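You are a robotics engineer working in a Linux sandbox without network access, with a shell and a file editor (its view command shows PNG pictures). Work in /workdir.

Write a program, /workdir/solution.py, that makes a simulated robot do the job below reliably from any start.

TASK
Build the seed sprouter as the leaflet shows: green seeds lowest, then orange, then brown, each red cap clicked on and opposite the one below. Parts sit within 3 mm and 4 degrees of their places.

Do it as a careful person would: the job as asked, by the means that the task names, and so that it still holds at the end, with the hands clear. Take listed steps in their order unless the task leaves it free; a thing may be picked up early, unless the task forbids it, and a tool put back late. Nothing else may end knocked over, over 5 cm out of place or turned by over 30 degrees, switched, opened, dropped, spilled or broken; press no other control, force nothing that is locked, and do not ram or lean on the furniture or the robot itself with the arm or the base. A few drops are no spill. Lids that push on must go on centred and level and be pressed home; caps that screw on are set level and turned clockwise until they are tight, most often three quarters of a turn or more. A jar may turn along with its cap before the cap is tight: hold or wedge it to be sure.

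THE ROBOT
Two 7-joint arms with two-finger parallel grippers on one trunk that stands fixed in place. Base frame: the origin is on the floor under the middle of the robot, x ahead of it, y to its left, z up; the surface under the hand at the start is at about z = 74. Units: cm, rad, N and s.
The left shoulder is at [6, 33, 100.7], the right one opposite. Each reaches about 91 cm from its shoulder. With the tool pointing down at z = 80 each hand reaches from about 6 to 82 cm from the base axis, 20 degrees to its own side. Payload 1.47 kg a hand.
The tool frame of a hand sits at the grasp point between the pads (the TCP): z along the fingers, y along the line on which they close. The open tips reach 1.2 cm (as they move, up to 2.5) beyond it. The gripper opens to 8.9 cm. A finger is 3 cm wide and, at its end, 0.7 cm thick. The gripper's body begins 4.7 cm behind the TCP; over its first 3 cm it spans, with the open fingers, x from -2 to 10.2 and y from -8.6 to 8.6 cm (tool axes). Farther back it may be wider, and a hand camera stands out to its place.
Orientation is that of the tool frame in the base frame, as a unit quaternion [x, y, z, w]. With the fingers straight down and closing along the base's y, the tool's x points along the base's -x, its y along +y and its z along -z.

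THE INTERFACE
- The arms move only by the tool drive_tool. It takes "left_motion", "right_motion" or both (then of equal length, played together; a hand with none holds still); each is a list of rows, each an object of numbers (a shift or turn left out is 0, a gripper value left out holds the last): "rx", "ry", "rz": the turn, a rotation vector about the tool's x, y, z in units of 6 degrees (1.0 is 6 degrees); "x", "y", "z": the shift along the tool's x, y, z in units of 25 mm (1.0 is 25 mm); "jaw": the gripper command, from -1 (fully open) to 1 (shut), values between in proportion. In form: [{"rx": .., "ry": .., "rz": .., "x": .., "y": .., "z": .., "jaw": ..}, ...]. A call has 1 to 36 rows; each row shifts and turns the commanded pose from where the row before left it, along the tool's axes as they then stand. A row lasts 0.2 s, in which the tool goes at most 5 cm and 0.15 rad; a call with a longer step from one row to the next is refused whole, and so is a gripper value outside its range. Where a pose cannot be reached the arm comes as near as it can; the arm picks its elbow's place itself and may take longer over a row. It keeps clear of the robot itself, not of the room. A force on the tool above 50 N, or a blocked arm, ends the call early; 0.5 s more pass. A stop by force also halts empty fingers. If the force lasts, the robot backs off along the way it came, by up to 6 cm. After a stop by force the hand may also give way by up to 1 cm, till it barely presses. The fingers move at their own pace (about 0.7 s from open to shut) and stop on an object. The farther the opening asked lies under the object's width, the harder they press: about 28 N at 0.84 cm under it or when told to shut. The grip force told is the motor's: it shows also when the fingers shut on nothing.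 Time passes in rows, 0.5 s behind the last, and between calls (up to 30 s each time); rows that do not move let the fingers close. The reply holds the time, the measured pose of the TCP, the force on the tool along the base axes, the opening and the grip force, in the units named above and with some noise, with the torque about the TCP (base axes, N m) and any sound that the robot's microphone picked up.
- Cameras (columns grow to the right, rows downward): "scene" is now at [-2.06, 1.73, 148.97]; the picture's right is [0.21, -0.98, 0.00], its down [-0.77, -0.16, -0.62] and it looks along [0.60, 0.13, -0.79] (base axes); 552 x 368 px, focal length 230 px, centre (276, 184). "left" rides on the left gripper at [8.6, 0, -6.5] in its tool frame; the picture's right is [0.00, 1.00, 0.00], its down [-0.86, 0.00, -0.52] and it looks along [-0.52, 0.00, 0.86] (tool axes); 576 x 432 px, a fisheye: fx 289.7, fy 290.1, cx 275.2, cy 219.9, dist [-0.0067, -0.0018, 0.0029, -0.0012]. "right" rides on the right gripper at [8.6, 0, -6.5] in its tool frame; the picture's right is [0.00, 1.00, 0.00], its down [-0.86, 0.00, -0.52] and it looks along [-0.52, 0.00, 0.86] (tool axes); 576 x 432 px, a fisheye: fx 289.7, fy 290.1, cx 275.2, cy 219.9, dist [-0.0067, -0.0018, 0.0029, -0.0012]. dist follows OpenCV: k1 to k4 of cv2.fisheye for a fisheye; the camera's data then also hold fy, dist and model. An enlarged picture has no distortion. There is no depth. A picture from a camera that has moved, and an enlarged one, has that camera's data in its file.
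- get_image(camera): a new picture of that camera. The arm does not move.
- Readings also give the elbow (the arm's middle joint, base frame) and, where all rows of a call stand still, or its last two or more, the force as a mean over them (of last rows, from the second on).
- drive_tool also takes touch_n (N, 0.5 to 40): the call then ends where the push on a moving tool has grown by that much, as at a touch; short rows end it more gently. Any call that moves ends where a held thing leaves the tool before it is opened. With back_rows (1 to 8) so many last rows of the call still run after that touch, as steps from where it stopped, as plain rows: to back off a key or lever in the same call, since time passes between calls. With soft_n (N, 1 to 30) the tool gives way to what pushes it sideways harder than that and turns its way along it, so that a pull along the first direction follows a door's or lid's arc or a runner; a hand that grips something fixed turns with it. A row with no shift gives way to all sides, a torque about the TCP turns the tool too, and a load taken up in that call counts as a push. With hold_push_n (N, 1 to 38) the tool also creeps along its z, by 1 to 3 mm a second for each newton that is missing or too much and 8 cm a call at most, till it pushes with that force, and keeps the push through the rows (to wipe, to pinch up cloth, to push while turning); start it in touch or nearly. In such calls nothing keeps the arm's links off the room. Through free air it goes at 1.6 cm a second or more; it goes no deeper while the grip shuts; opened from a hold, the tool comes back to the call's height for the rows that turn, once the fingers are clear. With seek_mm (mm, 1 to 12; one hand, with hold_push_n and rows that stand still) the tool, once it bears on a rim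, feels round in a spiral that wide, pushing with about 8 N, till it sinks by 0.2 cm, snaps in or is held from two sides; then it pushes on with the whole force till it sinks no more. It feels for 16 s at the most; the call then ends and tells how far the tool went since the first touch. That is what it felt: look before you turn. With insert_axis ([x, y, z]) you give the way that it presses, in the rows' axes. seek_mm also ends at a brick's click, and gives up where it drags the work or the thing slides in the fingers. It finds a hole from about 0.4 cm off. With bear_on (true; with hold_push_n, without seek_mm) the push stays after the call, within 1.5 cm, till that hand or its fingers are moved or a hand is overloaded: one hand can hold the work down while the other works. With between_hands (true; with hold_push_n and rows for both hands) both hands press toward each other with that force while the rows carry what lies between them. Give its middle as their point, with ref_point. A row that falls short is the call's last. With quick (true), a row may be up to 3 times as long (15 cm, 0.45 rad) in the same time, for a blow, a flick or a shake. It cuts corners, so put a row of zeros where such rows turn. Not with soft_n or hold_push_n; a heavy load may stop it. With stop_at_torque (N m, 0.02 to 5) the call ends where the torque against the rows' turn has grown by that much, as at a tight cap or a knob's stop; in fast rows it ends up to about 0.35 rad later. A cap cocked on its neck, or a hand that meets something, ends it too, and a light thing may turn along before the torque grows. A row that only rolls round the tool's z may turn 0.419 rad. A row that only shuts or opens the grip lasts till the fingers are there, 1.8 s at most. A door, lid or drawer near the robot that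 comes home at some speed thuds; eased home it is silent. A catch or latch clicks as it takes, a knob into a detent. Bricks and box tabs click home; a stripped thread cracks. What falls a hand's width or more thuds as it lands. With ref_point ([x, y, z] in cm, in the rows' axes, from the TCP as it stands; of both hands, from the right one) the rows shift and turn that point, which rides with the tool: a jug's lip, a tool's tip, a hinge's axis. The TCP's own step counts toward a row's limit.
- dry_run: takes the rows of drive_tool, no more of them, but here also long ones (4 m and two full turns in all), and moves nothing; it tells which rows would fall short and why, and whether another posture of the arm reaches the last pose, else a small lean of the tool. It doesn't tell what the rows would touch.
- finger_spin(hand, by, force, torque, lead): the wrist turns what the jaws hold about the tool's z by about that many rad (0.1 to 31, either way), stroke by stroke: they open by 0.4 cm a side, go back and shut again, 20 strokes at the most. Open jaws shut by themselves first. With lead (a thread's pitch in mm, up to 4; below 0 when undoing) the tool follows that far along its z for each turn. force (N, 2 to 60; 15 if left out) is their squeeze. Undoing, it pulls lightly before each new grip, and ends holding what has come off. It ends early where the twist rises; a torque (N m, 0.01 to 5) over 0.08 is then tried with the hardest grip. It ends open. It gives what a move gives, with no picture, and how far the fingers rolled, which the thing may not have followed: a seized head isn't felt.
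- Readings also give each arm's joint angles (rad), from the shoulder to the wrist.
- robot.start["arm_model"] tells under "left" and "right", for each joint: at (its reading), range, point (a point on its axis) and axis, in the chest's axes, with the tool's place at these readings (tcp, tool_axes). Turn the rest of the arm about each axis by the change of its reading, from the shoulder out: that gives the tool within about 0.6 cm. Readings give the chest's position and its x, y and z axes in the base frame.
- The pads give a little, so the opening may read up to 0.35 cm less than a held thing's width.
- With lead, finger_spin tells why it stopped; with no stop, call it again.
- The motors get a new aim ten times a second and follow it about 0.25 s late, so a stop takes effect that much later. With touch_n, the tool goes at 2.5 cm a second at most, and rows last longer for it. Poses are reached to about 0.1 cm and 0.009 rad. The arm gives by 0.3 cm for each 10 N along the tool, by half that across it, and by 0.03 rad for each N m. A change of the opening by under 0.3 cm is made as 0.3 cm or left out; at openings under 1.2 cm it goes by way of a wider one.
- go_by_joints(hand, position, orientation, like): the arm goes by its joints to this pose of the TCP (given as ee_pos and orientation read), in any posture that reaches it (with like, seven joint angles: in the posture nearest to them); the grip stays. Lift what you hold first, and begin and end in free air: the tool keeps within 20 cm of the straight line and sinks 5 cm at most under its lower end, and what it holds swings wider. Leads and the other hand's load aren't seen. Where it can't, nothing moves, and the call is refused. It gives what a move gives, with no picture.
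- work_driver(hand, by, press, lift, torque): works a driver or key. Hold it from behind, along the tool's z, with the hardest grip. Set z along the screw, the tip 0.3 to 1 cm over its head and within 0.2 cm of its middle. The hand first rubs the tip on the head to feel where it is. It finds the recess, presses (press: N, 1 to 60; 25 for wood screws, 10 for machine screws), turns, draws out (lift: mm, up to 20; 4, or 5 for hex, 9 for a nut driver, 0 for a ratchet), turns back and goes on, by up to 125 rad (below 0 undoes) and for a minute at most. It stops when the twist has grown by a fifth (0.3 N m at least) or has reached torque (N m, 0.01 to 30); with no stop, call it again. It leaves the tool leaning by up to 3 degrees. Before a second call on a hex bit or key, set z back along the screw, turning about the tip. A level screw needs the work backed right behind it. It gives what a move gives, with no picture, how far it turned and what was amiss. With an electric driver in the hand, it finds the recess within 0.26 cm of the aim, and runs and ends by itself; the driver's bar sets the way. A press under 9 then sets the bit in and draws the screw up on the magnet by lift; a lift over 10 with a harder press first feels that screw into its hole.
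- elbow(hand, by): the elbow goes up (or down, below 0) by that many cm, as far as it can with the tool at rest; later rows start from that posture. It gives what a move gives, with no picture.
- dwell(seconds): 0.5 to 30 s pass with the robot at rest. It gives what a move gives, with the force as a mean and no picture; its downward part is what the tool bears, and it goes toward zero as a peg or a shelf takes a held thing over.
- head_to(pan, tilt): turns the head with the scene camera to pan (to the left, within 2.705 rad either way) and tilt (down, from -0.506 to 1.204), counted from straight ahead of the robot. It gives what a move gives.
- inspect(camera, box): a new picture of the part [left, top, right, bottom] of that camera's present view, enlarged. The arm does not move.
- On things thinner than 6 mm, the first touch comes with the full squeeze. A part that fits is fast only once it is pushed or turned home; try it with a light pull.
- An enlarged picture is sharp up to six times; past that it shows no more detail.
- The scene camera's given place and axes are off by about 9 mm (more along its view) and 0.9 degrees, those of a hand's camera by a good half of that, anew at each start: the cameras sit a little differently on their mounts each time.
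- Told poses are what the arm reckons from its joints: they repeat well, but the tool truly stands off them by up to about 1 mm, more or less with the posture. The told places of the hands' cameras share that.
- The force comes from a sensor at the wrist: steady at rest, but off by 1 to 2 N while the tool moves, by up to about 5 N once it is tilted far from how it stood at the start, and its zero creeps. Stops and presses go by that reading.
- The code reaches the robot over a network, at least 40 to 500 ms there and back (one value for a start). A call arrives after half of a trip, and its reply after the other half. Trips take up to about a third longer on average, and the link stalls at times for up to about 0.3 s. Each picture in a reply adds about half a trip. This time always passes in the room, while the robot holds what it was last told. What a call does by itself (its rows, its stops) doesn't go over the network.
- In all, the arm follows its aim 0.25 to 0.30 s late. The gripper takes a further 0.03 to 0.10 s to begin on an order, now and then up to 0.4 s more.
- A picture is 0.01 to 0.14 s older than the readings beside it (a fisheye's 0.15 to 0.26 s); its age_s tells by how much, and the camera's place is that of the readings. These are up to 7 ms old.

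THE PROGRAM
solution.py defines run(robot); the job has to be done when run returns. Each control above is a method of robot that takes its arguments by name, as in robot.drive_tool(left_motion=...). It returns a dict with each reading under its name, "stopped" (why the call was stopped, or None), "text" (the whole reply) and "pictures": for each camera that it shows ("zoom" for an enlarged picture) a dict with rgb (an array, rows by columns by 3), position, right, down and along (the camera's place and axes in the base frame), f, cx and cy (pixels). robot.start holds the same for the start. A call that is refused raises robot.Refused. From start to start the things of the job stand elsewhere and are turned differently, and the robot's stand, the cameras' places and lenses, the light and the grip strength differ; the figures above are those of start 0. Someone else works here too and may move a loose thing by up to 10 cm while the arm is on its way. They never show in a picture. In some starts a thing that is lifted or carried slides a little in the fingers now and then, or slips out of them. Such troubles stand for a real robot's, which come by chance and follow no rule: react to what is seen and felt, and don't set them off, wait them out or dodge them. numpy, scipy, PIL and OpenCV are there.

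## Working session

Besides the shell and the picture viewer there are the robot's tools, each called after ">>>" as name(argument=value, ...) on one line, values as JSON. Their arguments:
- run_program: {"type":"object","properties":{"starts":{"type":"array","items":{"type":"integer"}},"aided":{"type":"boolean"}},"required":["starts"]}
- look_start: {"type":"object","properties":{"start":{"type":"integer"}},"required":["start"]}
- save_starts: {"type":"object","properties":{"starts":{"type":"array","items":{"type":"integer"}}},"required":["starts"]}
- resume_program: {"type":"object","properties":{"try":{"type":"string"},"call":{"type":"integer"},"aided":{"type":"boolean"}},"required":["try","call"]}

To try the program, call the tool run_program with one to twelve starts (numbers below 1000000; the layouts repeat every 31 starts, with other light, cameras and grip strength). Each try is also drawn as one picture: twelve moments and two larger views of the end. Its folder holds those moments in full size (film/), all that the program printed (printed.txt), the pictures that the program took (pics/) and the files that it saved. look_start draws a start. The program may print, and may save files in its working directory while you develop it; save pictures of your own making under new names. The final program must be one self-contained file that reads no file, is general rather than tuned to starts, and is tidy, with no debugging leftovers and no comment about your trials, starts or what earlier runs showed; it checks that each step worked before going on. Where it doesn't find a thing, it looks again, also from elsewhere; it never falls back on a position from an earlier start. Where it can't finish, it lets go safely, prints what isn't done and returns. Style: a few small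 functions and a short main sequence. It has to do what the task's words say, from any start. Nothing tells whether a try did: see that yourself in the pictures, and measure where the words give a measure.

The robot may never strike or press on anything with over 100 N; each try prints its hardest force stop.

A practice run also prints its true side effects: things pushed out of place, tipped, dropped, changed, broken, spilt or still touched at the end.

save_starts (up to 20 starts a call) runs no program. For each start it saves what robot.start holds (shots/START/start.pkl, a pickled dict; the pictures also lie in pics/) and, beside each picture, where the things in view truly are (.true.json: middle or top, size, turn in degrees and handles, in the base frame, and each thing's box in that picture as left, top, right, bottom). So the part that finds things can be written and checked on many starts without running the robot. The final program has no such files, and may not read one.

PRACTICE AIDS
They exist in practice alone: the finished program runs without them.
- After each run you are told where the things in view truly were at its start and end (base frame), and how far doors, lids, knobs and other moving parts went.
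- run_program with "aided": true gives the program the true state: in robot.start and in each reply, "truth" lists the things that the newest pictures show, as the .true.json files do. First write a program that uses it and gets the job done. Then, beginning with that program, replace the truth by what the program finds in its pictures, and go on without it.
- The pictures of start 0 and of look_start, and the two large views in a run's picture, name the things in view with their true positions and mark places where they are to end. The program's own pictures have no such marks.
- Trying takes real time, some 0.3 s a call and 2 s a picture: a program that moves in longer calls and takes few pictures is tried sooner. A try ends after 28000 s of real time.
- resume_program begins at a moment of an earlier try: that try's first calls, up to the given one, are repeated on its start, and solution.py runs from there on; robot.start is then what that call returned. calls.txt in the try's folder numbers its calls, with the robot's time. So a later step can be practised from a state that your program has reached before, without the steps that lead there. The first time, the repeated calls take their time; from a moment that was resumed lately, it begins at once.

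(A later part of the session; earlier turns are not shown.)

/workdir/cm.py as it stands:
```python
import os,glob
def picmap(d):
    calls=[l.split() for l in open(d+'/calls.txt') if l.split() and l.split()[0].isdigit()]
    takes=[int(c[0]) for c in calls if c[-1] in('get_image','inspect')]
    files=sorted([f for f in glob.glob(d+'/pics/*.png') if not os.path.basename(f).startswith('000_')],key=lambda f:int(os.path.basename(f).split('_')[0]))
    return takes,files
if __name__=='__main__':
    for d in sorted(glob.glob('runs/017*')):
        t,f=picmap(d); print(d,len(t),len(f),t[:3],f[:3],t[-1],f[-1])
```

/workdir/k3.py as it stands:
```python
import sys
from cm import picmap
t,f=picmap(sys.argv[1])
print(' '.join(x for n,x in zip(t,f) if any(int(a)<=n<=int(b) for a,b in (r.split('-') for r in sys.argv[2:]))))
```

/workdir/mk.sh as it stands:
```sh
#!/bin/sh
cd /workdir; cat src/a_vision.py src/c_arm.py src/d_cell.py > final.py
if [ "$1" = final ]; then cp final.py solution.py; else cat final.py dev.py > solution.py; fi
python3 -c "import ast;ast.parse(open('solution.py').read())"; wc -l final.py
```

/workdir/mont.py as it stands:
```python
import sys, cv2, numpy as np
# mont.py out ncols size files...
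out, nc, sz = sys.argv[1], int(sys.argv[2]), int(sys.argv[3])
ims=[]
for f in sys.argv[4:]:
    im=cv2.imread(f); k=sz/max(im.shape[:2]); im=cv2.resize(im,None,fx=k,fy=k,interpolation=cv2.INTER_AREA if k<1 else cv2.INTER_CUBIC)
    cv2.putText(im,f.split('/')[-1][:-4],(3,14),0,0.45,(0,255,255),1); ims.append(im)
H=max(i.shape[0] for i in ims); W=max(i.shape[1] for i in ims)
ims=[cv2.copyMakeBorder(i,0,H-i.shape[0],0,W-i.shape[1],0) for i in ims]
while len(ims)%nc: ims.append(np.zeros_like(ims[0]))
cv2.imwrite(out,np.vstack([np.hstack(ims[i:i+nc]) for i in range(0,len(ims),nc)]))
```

View /workdir/a.png

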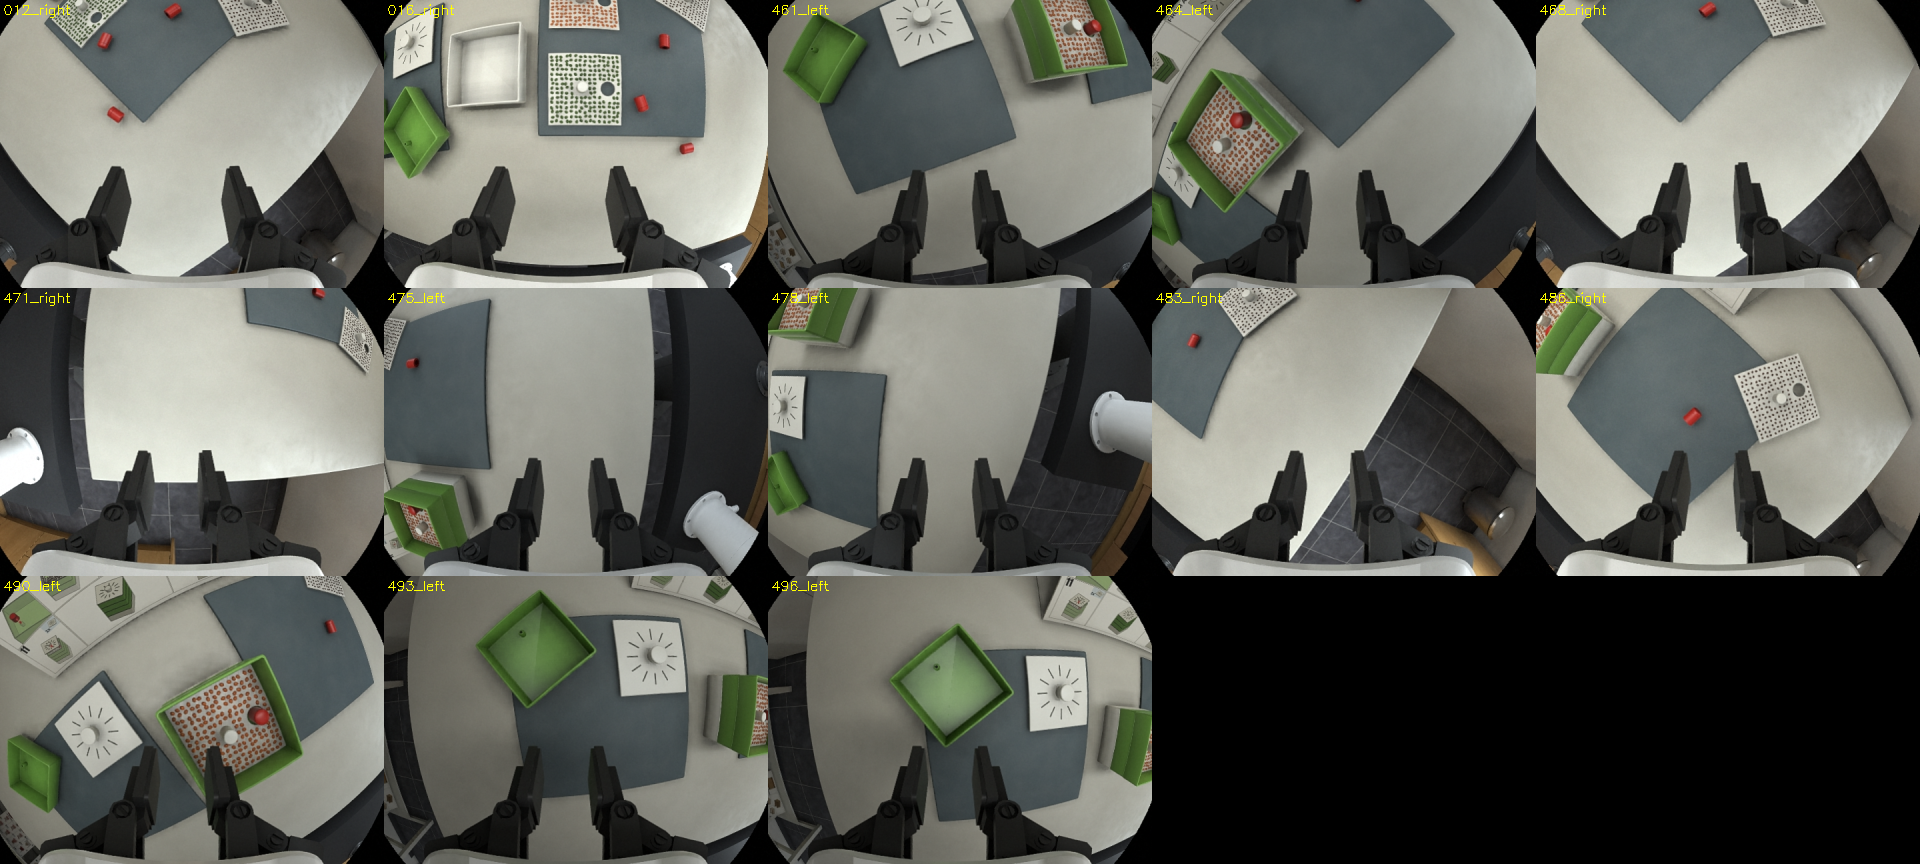

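```bash
cd /workdir; grep -c "hook None" runs/02[23]*/log.txt | awk -F: '{s+=$2} END {print "clean",s}'; grep -A1 "hook stopped" runs/02[23]*/log.txt | grep -v ' low ' | cut -c6-210 | sed 's/(left hand): the force on the tool changed//; s/log.txt//'
```

```text
clean 97
022_start101/: 191   hook stopped in row 18  off [0.   0.07 0.76] F [-0.1 -0.3  0.2]
022_start101/- 192   < feel [  57.4   24.    86.2 -178.8    1.1    0.9] 0.14 = 1.77 off [0.1  0.04] F [-0.6 -0.3  0.2]

022_start93/:  74   hook stopped in row 30  off [-0.63  0.52  0.98] F [ 0.2  0.1 -0.7]
022_start93/-  75   < feel [ 63.7  12.7  82.3 177.9   2.4  -0.7] 0.14 = 1.87 off [-0.57  0.52] F [ 0.1 -0.2 -1. ]

022_start93/:  81   hook stopped in row 36  off [-0.18  0.3   0.19] F [-1.1  0.2  1.8]
022_start93/-  82   < feel [ 63.3  13.1  82.5 177.9   1.9  -1.3] 0.14 = 1.19 off [-0.18  0.28] F [ 0.  -0.2  0.5]

022_start93/:  96   hook stopped in row 36  off [-0.22  0.14  0.21] F [ 0.4 -0.5  1.4]
022_start93/-  97   < feel [ 63.1  13.4  82.5 177.6   1.6  -1.3] 0.14 = 1.23 off [-0.21  0.14] F [-0.6 -0.2  1.2]

023_start129/:  77   hook stopped in row 17  off [ 0.02 -0.04  0.81] F [-0.1 -0.2  0. ]
023_start129/-  78   < feel [  62.4   33.9   81.9 -179.9    0.6    0.1] 0.14 = 1.81 off [ 0.02 -0.03] F [-0.1 -0.2  0.5]

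023_start129/:  84   hook stopped in row 26  off [-0.61  0.67  0.36] F [ 1.  -1.   0.9]
023_start129/-  85   < feel [  62.4   33.9   82.4 -179.9    1.2    1. ] 0.14 = 1.32 off [-0.61  0.57] F [ 0.8 -0.3  0.4]

023_start129/:  91   hook stopped in row 19  off [-0.01  0.04  0.64] F [-0.6 -0.1  2.7]
023_start129/-  92   < feel [  61.9   34.3   82.4 -179.6    1.2    1. ] 0.14 = 1.62 off [0.01 0.02] F [ 0.1  0.3 -0.3]

023_start129/: 261   hook stopped in row 28  off [ 0.54 -0.47  0.57] F [-2.4  0.9  1.9]
023_start129/- 262   < feel [  62.3   22.5   86.  -179.7    0.5   -0. ] 0.14 = 1.56 off [ 0.58 -0.49] F [-2.1  1.4  0.1]

023_start133/:  74   hook stopped in row 31  off [-0.41  0.39  0.72] F [-0.4 -0.6  0.5]
023_start133/-  75   < feel [ 54.5  16.5  81.8 178.8   1.2  -0.1] 0.14 = 1.70 off [-0.4   0.38] F [ 0.1 -0.1  0.2]
```

```bash
cd /workdir; ./mk.sh final; cmp final.py solution.py && echo same; grep -n -e 'open(' -e truth -e pickle -e 'print(' solution.py
```

```text
1135 final.py
same
1134:        print(f'Stopped, as {mishap}. Not done:', ', '.join(' '.join(filter(None, step[::-1])) for step in steps))
```

>>> run_program(starts=[16,17,18,19,20,21,22,23,24,25,26,27], aided=false)

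```text
start 16: the program ran to its end; ended at 1028 s after 481 calls; force stops 0; side effects: none; picture: runs/024_start16/film.png
truly, at the start (base frame, cm): drip bowl middle [50.7, 24.6, 76.2], turned 92.0 degrees; sprouting tier middle [51.4, 56.8, 77.1], turned -85.0 degrees; bean seed grid middle [50.2, 7.1, 76.1], turned 66.0 degrees; sprouting tier middle [46.7, 41.5, 77.1], turned -12.0 degrees; lentil seed grid middle [69.2, 11.2, 76.1], turned 32.0 degrees; sprouting tier middle [70.0, 59.9, 77.1], turned -169.0 degrees; radish seed grid middle [70.9, -13.3, 76.1], turned 88.0 degrees; sprouter lid middle [67.1, 42.6, 76.4], turned -94.0 degrees; siphon cap middle [43.9, -1.9, 74.9], turned -164.0 degrees; siphon cap middle [42.3, -11.4, 74.9], turned -158.0 degrees; siphon cap middle [62.4, -5.1, 75.7], turned -60.0 degrees; seed board middle [61.0, -1.5, 74.4], turned -90.0 degrees
truly, at the end (base frame, cm): drip bowl middle [51.3, 24.4, 76.2], turned 93.0 degrees; sprouting tier middle [51.4, 24.4, 84.2], turned 93.0 degrees; sprouting tier middle [51.4, 24.3, 80.2], turned -87.0 degrees; sprouting tier middle [51.5, 24.4, 88.2], turned -87.0 degrees; sprouter lid middle [51.6, 24.4, 91.5], turned -177.0 degrees; siphon cap middle [51.7, 21.0, 87.8], turned -48.0 degrees; tier board middle [59.7, 49.8, 74.4], turned -85.0 degrees

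start 17: the program ran to its end; ended at 1166 s after 512 calls; force stops 0; side effects: none; picture: runs/024_start17/film.png
truly, at the start (base frame, cm): drip bowl middle [65.1, 12.4, 76.2], turned 108.0 degrees; sprouting tier middle [53.8, 44.3, 77.1], turned -90.0 degrees; bean seed grid middle [52.9, -3.3, 76.1], turned 169.0 degrees; sprouting tier middle [53.9, 28.9, 77.1], turned -90.0 degrees; lentil seed grid middle [73.7, -3.8, 76.1], turned -90.0 degrees; sprouting tier middle [69.2, 44.4, 77.1], turned -90.0 degrees; radish seed grid middle [71.5, -23.4, 76.1], turned -87.0 degrees; sprouter lid middle [69.2, 29.0, 76.4], turned -90.0 degrees; siphon cap middle [58.7, -16.9, 75.7], turned 58.0 degrees; siphon cap middle [53.4, -20.6, 75.7], turned 113.0 degrees; siphon cap middle [65.8, -13.4, 75.7], turned 18.0 degrees; tier board middle [61.5, 36.6, 74.4], turned -90.0 degrees; seed board middle [66.0, -11.5, 74.4], turned -90.0 degrees
truly, at the end (base frame, cm): drip bowl middle [65.2, 12.2, 76.2], turned 109.0 degrees; sprouting tier middle [65.3, 12.4, 84.2], turned 18.0 degrees; sprouting tier middle [65.3, 12.3, 80.2], turned -162.0 degrees; sprouting tier middle [65.3, 12.4, 88.2], turned -161.0 degrees; sprouter lid middle [65.3, 12.4, 91.5], turned -71.0 degrees; siphon cap middle [62.1, 11.3, 87.8], turned -88.0 degrees; tier board middle [61.5, 36.6, 74.4], turned -90.0 degrees

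start 18: the program ran to its end; ended at 1202 s after 496 calls; force stops 0; side effects: none; picture: runs/024_start18/film.png
truly, at the start (base frame, cm): drip bowl middle [65.0, 12.7, 76.2], turned 9.0 degrees; sprouting tier middle [58.3, 45.2, 77.1], turned -90.0 degrees; bean seed grid middle [58.3, -3.8, 76.1], turned -90.0 degrees; sprouting tier middle [53.7, 27.1, 77.1], turned -88.0 degrees; lentil seed grid middle [73.7, -3.8, 76.1], turned -90.0 degrees; sprouting tier middle [75.5, 49.7, 77.1], turned -79.0 degrees; radish seed grid middle [70.9, -18.5, 76.1], turned -104.0 degrees; sprouter lid middle [73.7, 29.8, 76.4], turned -90.0 degrees; siphon cap middle [58.6, -13.5, 75.7], turned 118.0 degrees; siphon cap middle [58.4, -29.8, 74.9], turned 168.0 degrees; siphon cap middle [61.3, -19.2, 76.0], turned -90.0 degrees; seed board middle [66.0, -11.5, 74.4], turned -90.0 degrees
truly, at the end (base frame, cm): drip bowl middle [64.9, 12.7, 76.2], turned 10.0 degrees; sprouting tier middle [65.0, 12.8, 84.2], turned 100.0 degrees; sprouting tier middle [64.9, 12.7, 80.2], turned -80.0 degrees; sprouting tier middle [65.0, 12.7, 88.2], turned -81.0 degrees; sprouter lid middle [64.9, 12.7, 91.5], turned -81.0 degrees; siphon cap middle [65.5, 9.4, 87.8], turned -45.0 degrees; tier board middle [66.0, 37.5, 74.4], turned -90.0 degrees

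start 19: the program ran to its end; ended at 2326 s after 1048 calls; force stops 0; side effects: none; picture: runs/024_start19/film.png
truly, at the start (base frame, cm): drip bowl middle [57.7, 9.5, 76.2], turned -95.0 degrees; sprouting tier middle [49.9, 40.5, 77.1], turned -88.0 degrees; bean seed grid middle [50.7, -7.4, 76.1], turned 55.0 degrees; sprouting tier middle [51.2, 25.9, 77.1], turned 172.0 degrees; lentil seed grid middle [68.7, -8.8, 76.1], turned -90.0 degrees; sprouting tier middle [64.5, 42.6, 77.1], turned -89.0 degrees; radish seed grid middle [69.3, -27.3, 76.1], turned 70.0 degrees; sprouter lid middle [65.8, 25.6, 76.4], turned -88.0 degrees; siphon cap middle [52.7, -18.8, 75.7], turned 19.0 degrees; siphon cap middle [48.9, -35.3, 74.9], turned -104.0 degrees; siphon cap middle [59.6, -17.6, 75.7], turned 129.0 degrees; seed board middle [61.0, -16.5, 74.4], turned -90.0 degrees; tier board middle [57.9, 33.1, 74.4], turned -88.0 degrees
truly, at the end (base frame, cm): drip bowl middle [57.2, 9.5, 76.2], turned -94.0 degrees; sprouting tier middle [57.1, 9.4, 80.2], turned -94.0 degrees; sprouting tier middle [57.0, 9.3, 88.2], turned -94.0 degrees; sprouting tier middle [57.1, 9.4, 84.2], turned 86.0 degrees; radish seed grid middle [57.5, 9.2, 91.8], turned -89.0 degrees; sprouter lid middle [65.8, 25.6, 76.4], turned -88.0 degrees; siphon cap middle [56.8, 5.9, 87.8], turned -122.0 degrees; tier board middle [57.9, 33.1, 74.4], turned -88.0 degrees
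truly, parts that move: light switch rocker turns from -7 (shut) to 7 (open) degrees: -7 at the start, -7 to -7 on the way, -7 at the end
Stopped, as the grid on the stack is not seen plainly. Not done: brown grid, lid

start 20: the program ran to its end; ended at 1535 s after 677 calls; force stops 0; side effects: none; picture: runs/024_start20/film.png
truly, at the start (base frame, cm): drip bowl middle [65.0, 12.6, 76.2], turned -89.0 degrees; sprouting tier middle [60.8, 46.3, 77.1], turned -98.0 degrees; bean seed grid middle [59.1, -2.7, 76.1], turned 30.0 degrees; sprouting tier middle [58.8, 31.0, 77.1], turned -98.0 degrees; lentil seed grid middle [77.9, -3.0, 76.1], turned -65.0 degrees; sprouting tier middle [76.9, 48.5, 77.1], turned 112.0 degrees; radish seed grid middle [76.7, -19.3, 76.1], turned 82.0 degrees; sprouter lid middle [74.0, 28.9, 76.4], turned -98.0 degrees; siphon cap middle [64.3, -15.2, 75.7], turned 50.0 degrees; siphon cap middle [58.7, -31.5, 74.9], turned -21.0 degrees; siphon cap middle [66.3, -19.2, 76.0], turned -90.0 degrees
truly, at the end (base frame, cm): drip bowl middle [65.2, 12.5, 76.2], turned -87.0 degrees; sprouting tier middle [65.2, 12.5, 84.2], turned 2.0 degrees; sprouting tier middle [65.2, 12.5, 80.2], turned -178.0 degrees; sprouting tier middle [65.2, 12.6, 88.2], turned -178.0 degrees; sprouter lid middle [65.3, 12.5, 91.5], turned -88.0 degrees; siphon cap middle [61.8, 12.4, 87.8], turned 112.0 degrees

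start 21: the program ran to its end; ended at 1191 s after 508 calls; force stops 0; side effects: none; picture: runs/024_start21/film.png
truly, at the start (base frame, cm): drip bowl middle [62.4, 13.3, 76.2], turned 14.0 degrees; sprouting tier middle [53.3, 45.2, 77.1], turned -90.0 degrees; bean seed grid middle [48.8, -3.2, 76.1], turned 101.0 degrees; sprouting tier middle [53.3, 29.8, 77.1], turned -90.0 degrees; lentil seed grid middle [65.8, -5.1, 76.1], turned 108.0 degrees; sprouting tier middle [72.6, 49.0, 77.1], turned -98.0 degrees; radish seed grid middle [70.0, -23.2, 76.1], turned -54.0 degrees; sprouter lid middle [68.7, 29.8, 76.4], turned -90.0 degrees; siphon cap middle [53.8, -15.9, 75.7], turned -42.0 degrees; siphon cap middle [47.0, -24.9, 75.7], turned -11.0 degrees; siphon cap middle [58.4, -19.5, 75.7], turned 88.0 degrees; seed board middle [61.0, -11.5, 74.4], turned -90.0 degrees; tier board middle [61.0, 37.5, 74.4], turned -90.0 degrees
truly, at the end (base frame, cm): drip bowl middle [62.5, 13.4, 76.2], turned 15.0 degrees; sprouting tier middle [62.6, 13.3, 84.2], turned 15.0 degrees; sprouting tier middle [62.5, 13.3, 80.2], turned -165.0 degrees; sprouting tier middle [62.6, 13.4, 88.2], turned -165.0 degrees; sprouter lid middle [62.6, 13.4, 91.5], turned -165.0 degrees; siphon cap middle [59.3, 12.5, 87.8], turned -78.0 degrees; tier board middle [61.0, 37.5, 74.4], turned -90.0 degrees

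start 22: the program ran to its end; ended at 1111 s after 515 calls; force stops 0; side effects: none; picture: runs/024_start22/film.png
truly, at the start (base frame, cm): drip bowl middle [62.2, 29.6, 76.2], turned -90.0 degrees; sprouting tier middle [52.9, 59.9, 77.1], turned -90.0 degrees; bean seed grid middle [50.2, 11.0, 76.1], turned -63.0 degrees; sprouting tier middle [52.9, 44.5, 77.1], turned -90.0 degrees; lentil seed grid middle [70.9, 15.1, 76.1], turned 173.0 degrees; sprouting tier middle [70.1, 63.5, 77.1], turned 110.0 degrees; radish seed grid middle [65.6, -4.6, 76.1], turned 9.0 degrees; sprouter lid middle [68.3, 44.5, 76.4], turned -90.0 degrees; siphon cap middle [49.1, -1.2, 75.7], turned -147.0 degrees; siphon cap middle [41.6, -9.9, 74.9], turned -54.0 degrees; siphon cap middle [60.5, 6.5, 75.7], turned 95.0 degrees; seed board middle [61.0, 3.5, 74.4], turned -90.0 degrees
truly, at the end (base frame, cm): drip bowl middle [62.3, 29.7, 76.2], turned -89.0 degrees; sprouting tier middle [62.4, 29.7, 84.2], turned 91.0 degrees; sprouting tier middle [62.4, 29.7, 80.2], turned -89.0 degrees; sprouting tier middle [62.4, 29.8, 88.2], turned -89.0 degrees; sprouter lid middle [62.4, 29.8, 91.5], turned -89.0 degrees; siphon cap middle [62.4, 26.4, 87.8], turned -57.0 degrees; tier board middle [60.6, 52.2, 74.4], turned -90.0 degrees

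start 23: the program ran to its end; ended at 1312 s after 556 calls; force stops 0; side effects: none; picture: runs/024_start23/film.png
truly, at the start (base frame, cm): drip bowl middle [62.5, 18.0, 76.2], turned -90.0 degrees; sprouting tier middle [57.9, 50.6, 77.1], turned -94.0 degrees; bean seed grid middle [59.5, 3.7, 76.1], turned 95.0 degrees; sprouting tier middle [56.9, 35.2, 77.1], turned -94.0 degrees; lentil seed grid middle [73.7, 1.2, 76.1], turned -90.0 degrees; sprouting tier middle [77.3, 52.6, 77.1], turned -85.0 degrees; radish seed grid middle [72.4, -18.2, 76.1], turned 138.0 degrees; sprouter lid middle [73.1, 37.0, 76.4], turned 71.0 degrees; siphon cap middle [55.9, -13.8, 75.7], turned 149.0 degrees; siphon cap middle [57.5, -25.2, 74.9], turned -119.0 degrees; siphon cap middle [71.0, -6.8, 75.7], turned -156.0 degrees; seed board middle [66.0, -6.5, 74.4], turned -90.0 degrees
truly, at the end (base frame, cm): drip bowl middle [62.7, 17.9, 76.2], turned -90.0 degrees; sprouting tier middle [62.8, 17.9, 84.2], turned 90.0 degrees; sprouting tier middle [62.7, 17.8, 80.2], turned -90.0 degrees; sprouting tier middle [62.8, 17.9, 88.2], turned -90.0 degrees; sprouter lid middle [62.8, 17.9, 91.5], turned 1.0 degrees; siphon cap middle [62.8, 14.5, 87.8], turned -112.0 degrees; tier board middle [65.1, 42.4, 74.4], turned -94.0 degrees
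truly, parts that move: light switch rocker turns from -7 (shut) to 7 (open) degrees: -7 at the start, -7 to -7 on the way, -7 at the end

start 24: the program ran to its end; ended at 1138 s after 536 calls; force stops 0; side effects: none; picture: runs/024_start24/film.png
truly, at the start (base frame, cm): drip bowl middle [55.4, 13.7, 76.2], turned 112.0 degrees; sprouting tier middle [50.6, 45.8, 77.1], turned -90.0 degrees; bean seed grid middle [53.3, -3.8, 76.1], turned -90.0 degrees; sprouting tier middle [50.7, 30.4, 77.1], turned -90.0 degrees; lentil seed grid middle [68.7, -3.8, 76.1], turned -90.0 degrees; sprouting tier middle [71.0, 49.6, 77.1], turned 16.0 degrees; radish seed grid middle [71.1, -18.8, 76.1], turned -25.0 degrees; sprouter lid middle [67.1, 32.3, 76.4], turned 175.0 degrees; siphon cap middle [46.4, -13.6, 75.7], turned 37.0 degrees; siphon cap middle [47.7, -26.4, 75.7], turned -87.0 degrees; siphon cap middle [59.0, -19.7, 75.7], turned 177.0 degrees; seed board middle [61.0, -11.5, 74.4], turned -90.0 degrees; tier board middle [58.3, 38.1, 74.4], turned -90.0 degrees
truly, at the end (base frame, cm): drip bowl middle [55.7, 13.7, 76.2], turned 111.0 degrees; sprouting tier middle [55.7, 13.8, 84.2], turned 22.0 degrees; sprouting tier middle [55.7, 13.7, 80.2], turned -158.0 degrees; sprouting tier middle [55.7, 13.8, 88.2], turned -158.0 degrees; sprouter lid middle [55.7, 13.7, 91.5], turned 112.0 degrees; siphon cap middle [52.5, 12.5, 87.8], turned 68.0 degrees; tier board middle [58.3, 38.1, 74.4], turned -90.0 degrees
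truly, parts that move: light switch rocker turns from -7 (shut) to 7 (open) degrees: -7 at the start, -7 to -7 on the way, -7 at the end

start 25: the program ran to its end; ended at 967 s after 460 calls; force stops 0; side effects: none; picture: runs/024_start25/film.png
truly, at the start (base frame, cm): drip bowl middle [55.5, 12.3, 76.2], turned -83.0 degrees; sprouting tier middle [52.0, 43.4, 77.1], turned -89.0 degrees; bean seed grid middle [50.4, -3.7, 76.1], turned -75.0 degrees; sprouting tier middle [52.2, 28.0, 77.1], turned -89.0 degrees; lentil seed grid middle [67.8, -3.2, 76.1], turned 177.0 degrees; sprouting tier middle [69.5, 47.2, 77.1], turned 121.0 degrees; radish seed grid middle [67.6, -22.4, 76.1], turned 88.0 degrees; sprouter lid middle [67.6, 28.1, 76.4], turned -89.0 degrees; siphon cap middle [50.5, -18.5, 75.7], turned -4.0 degrees; siphon cap middle [44.7, -30.4, 74.9], turned -151.0 degrees; siphon cap middle [67.7, -13.2, 75.7], turned 145.0 degrees; seed board middle [59.0, -11.5, 74.4], turned -91.0 degrees; tier board middle [59.8, 35.8, 74.4], turned -89.0 degrees
truly, at the end (base frame, cm): drip bowl middle [55.5, 12.2, 76.2], turned -82.0 degrees; sprouting tier middle [55.6, 12.2, 84.2], turned 98.0 degrees; sprouting tier middle [55.6, 12.1, 80.2], turned -82.0 degrees; sprouting tier middle [55.6, 12.2, 88.2], turned -82.0 degrees; sprouter lid middle [55.6, 12.1, 91.5], turned -82.0 degrees; siphon cap middle [56.1, 8.8, 87.8], turned -26.0 degrees; tier board middle [59.8, 35.8, 74.4], turned -89.0 degrees
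truly, parts that move: light switch rocker turns from -7 (shut) to 7 (open) degrees: -7 at the start, -7 to -7 on the way, -7 at the end

start 26: the program ran to its end; ended at 1249 s after 492 calls; force stops 0; side effects: none; picture: runs/024_start26/film.png
truly, at the start (base frame, cm): drip bowl middle [53.2, 22.1, 76.2], turned 1.0 degrees; sprouting tier middle [53.3, 55.2, 77.1], turned -90.0 degrees; bean seed grid middle [48.0, 7.6, 76.1], turned -81.0 degrees; sprouting tier middle [51.1, 38.9, 77.1], turned -23.0 degrees; lentil seed grid middle [68.4, 9.6, 76.1], turned -6.0 degrees; sprouting tier middle [71.0, 58.9, 77.1], turned -156.0 degrees; radish seed grid middle [70.8, -12.1, 76.1], turned 155.0 degrees; sprouter lid middle [68.7, 39.8, 76.4], turned -90.0 degrees; siphon cap middle [44.7, -7.9, 74.9], turned 164.0 degrees; siphon cap middle [49.2, -18.4, 74.9], turned -57.0 degrees; siphon cap middle [56.3, -9.2, 76.0], turned -90.0 degrees; tier board middle [61.0, 47.5, 74.4], turned -90.0 degrees; seed board middle [61.0, -1.5, 74.4], turned -90.0 degrees; sprouter leaflet middle [88.0, 23.0, 87.3], turned -90.0 degrees
truly, at the end (base frame, cm): drip bowl middle [53.5, 21.9, 76.2], turned 2.0 degrees; sprouting tier middle [53.6, 21.9, 84.2], turned 92.0 degrees; sprouting tier middle [53.5, 21.9, 80.2], turned -88.0 degrees; sprouting tier middle [53.7, 22.0, 88.2], turned -88.0 degrees; sprouter lid middle [53.7, 21.9, 91.5], turned -88.0 degrees; siphon cap middle [53.8, 18.6, 87.8], turned -40.0 degrees; tier board middle [61.0, 47.5, 74.4], turned -90.0 degrees
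truly, parts that move: light switch rocker turns from -7 (shut) to 7 (open) degrees: -7 at the start, -7 to -7 on the way, -7 at the end

start 27: the program ran to its end; ended at 1022 s after 470 calls; force stops 0; side effects: none; picture: runs/024_start27/film.png
truly, at the start (base frame, cm): drip bowl middle [55.6, 8.6, 76.2], turned -89.0 degrees; sprouting tier middle [53.2, 40.4, 77.1], turned -88.0 degrees; bean seed grid middle [53.3, -8.8, 76.1], turned -90.0 degrees; sprouting tier middle [51.5, 25.1, 77.1], turned -63.0 degrees; lentil seed grid middle [68.7, -8.8, 76.1], turned -90.0 degrees; sprouting tier middle [69.7, 41.7, 77.1], turned 56.0 degrees; radish seed grid middle [66.5, -23.3, 76.1], turned -87.0 degrees; sprouter lid middle [69.2, 25.7, 76.4], turned -88.0 degrees; siphon cap middle [49.5, -17.2, 75.7], turned 92.0 degrees; siphon cap middle [44.7, -26.3, 74.9], turned -25.0 degrees; siphon cap middle [56.3, -24.2, 76.0], turned -90.0 degrees; seed board middle [61.0, -16.5, 74.4], turned -90.0 degrees; tier board middle [61.2, 33.0, 74.4], turned -88.0 degrees
truly, at the end (base frame, cm): drip bowl middle [55.5, 8.6, 76.2], turned -89.0 degrees; sprouting tier middle [55.6, 8.6, 84.2], turned 91.0 degrees; sprouting tier middle [55.5, 8.5, 80.2], turned -89.0 degrees; sprouting tier middle [55.5, 8.6, 88.2], turned -89.0 degrees; sprouter lid middle [55.5, 8.6, 91.5], turned -89.0 degrees; siphon cap middle [55.6, 5.2, 87.8], turned -118.0 degrees; tier board middle [61.2, 33.0, 74.4], turned -88.0 degrees
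```

```bash
cd /workdir; head -3 runs/024_start19/calls.txt; wc -l runs/024_start19/calls.txt; python3 - <<'EOF'
from cm import picmap
t,f=picmap('runs/024_start19')
print([(a,b.split('/')[-1][:-4]) for a,b in zip(t,f) if a>330][:70])
EOF
```

```text
1 1.0 s drive_tool
2 6.6 s drive_tool
3 7.8 s drive_tool
1048 runs/024_start19/calls.txt
[(333, '380_left'), (337, '384_right'), (340, '387_right'), (343, '390_right'), (344, '391_zoom'), (347, '395_right'), (351, '399_zoom'), (367, '416_left'), (370, '419_left'), (371, '420_zoom'), (374, '423_left'), (379, '428_zoom'), (394, '444_left'), (397, '447_left'), (398, '448_zoom'), (402, '452_zoom'), (409, '460_left'), (410, '461_zoom'), (420, '471_left'), (421, '472_zoom'), (436, '488_left'), (437, '489_zoom'), (441, '493_right'), (444, '496_right'), (448, '500_right'), (463, '516_left'), (466, '519_left'), (470, '523_left'), (477, '531_left'), (486, '540_left'), (490, '544_left'), (497, '551_left'), (505, '560_left'), (512, '567_left'), (519, '574_left'), (526, '581_left'), (533, '589_left'), (549, '605_left'), (552, '608_left'), (555, '611_left'), (559, '615_left'), (567, '624_left'), (574, '631_left'), (581, '638_left'), (588, '645_left'), (595, '653_left'), (602, '660_left'), (619, '677_left'), (622, '680_left'), (625, '683_left'), (628, '686_left'), (631, '690_left'), (635, '694_right'), (638, '697_right'), (642, '701_left'), (645, '704_left'), (649, '708_right'), (652, '711_right'), (656, '716_left'), (659, '719_left'), (662, '722_left'), (666, '726_right'), (670, '730_left'), (674, '734_right'), (678, '738_left'), (681, '741_left'), (684, '745_left'), (688, '749_right'), (691, '752_right'), (695, '756_left')]
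```

View /workdir/runs/024_start19/film.png

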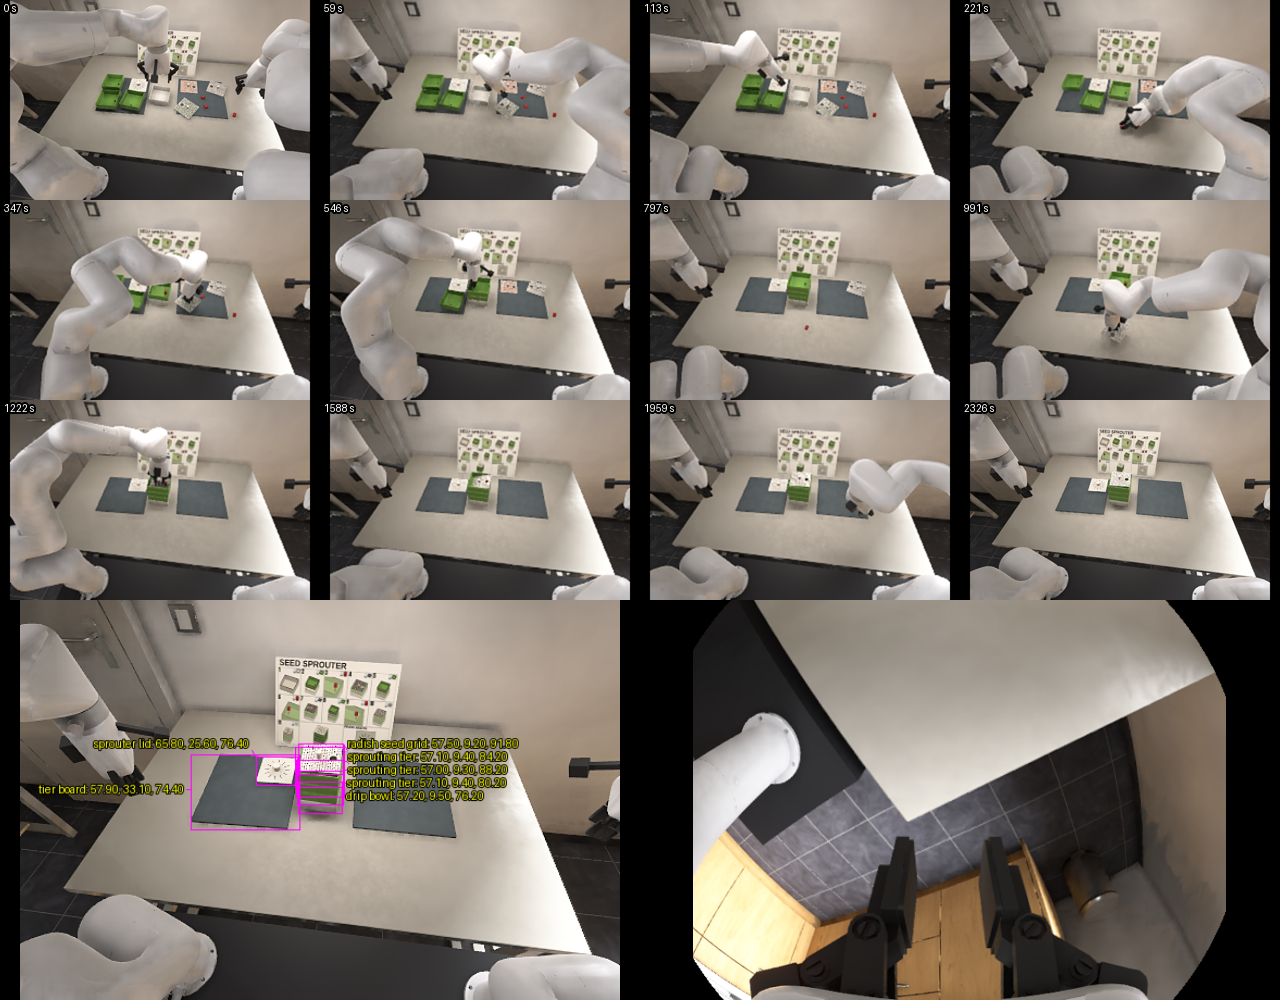

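```bash
cd /workdir; python3 mont.py a.png 5 384 $(python3 k3.py runs/024_start19 460-626) | head
```

```text
(no output)
```

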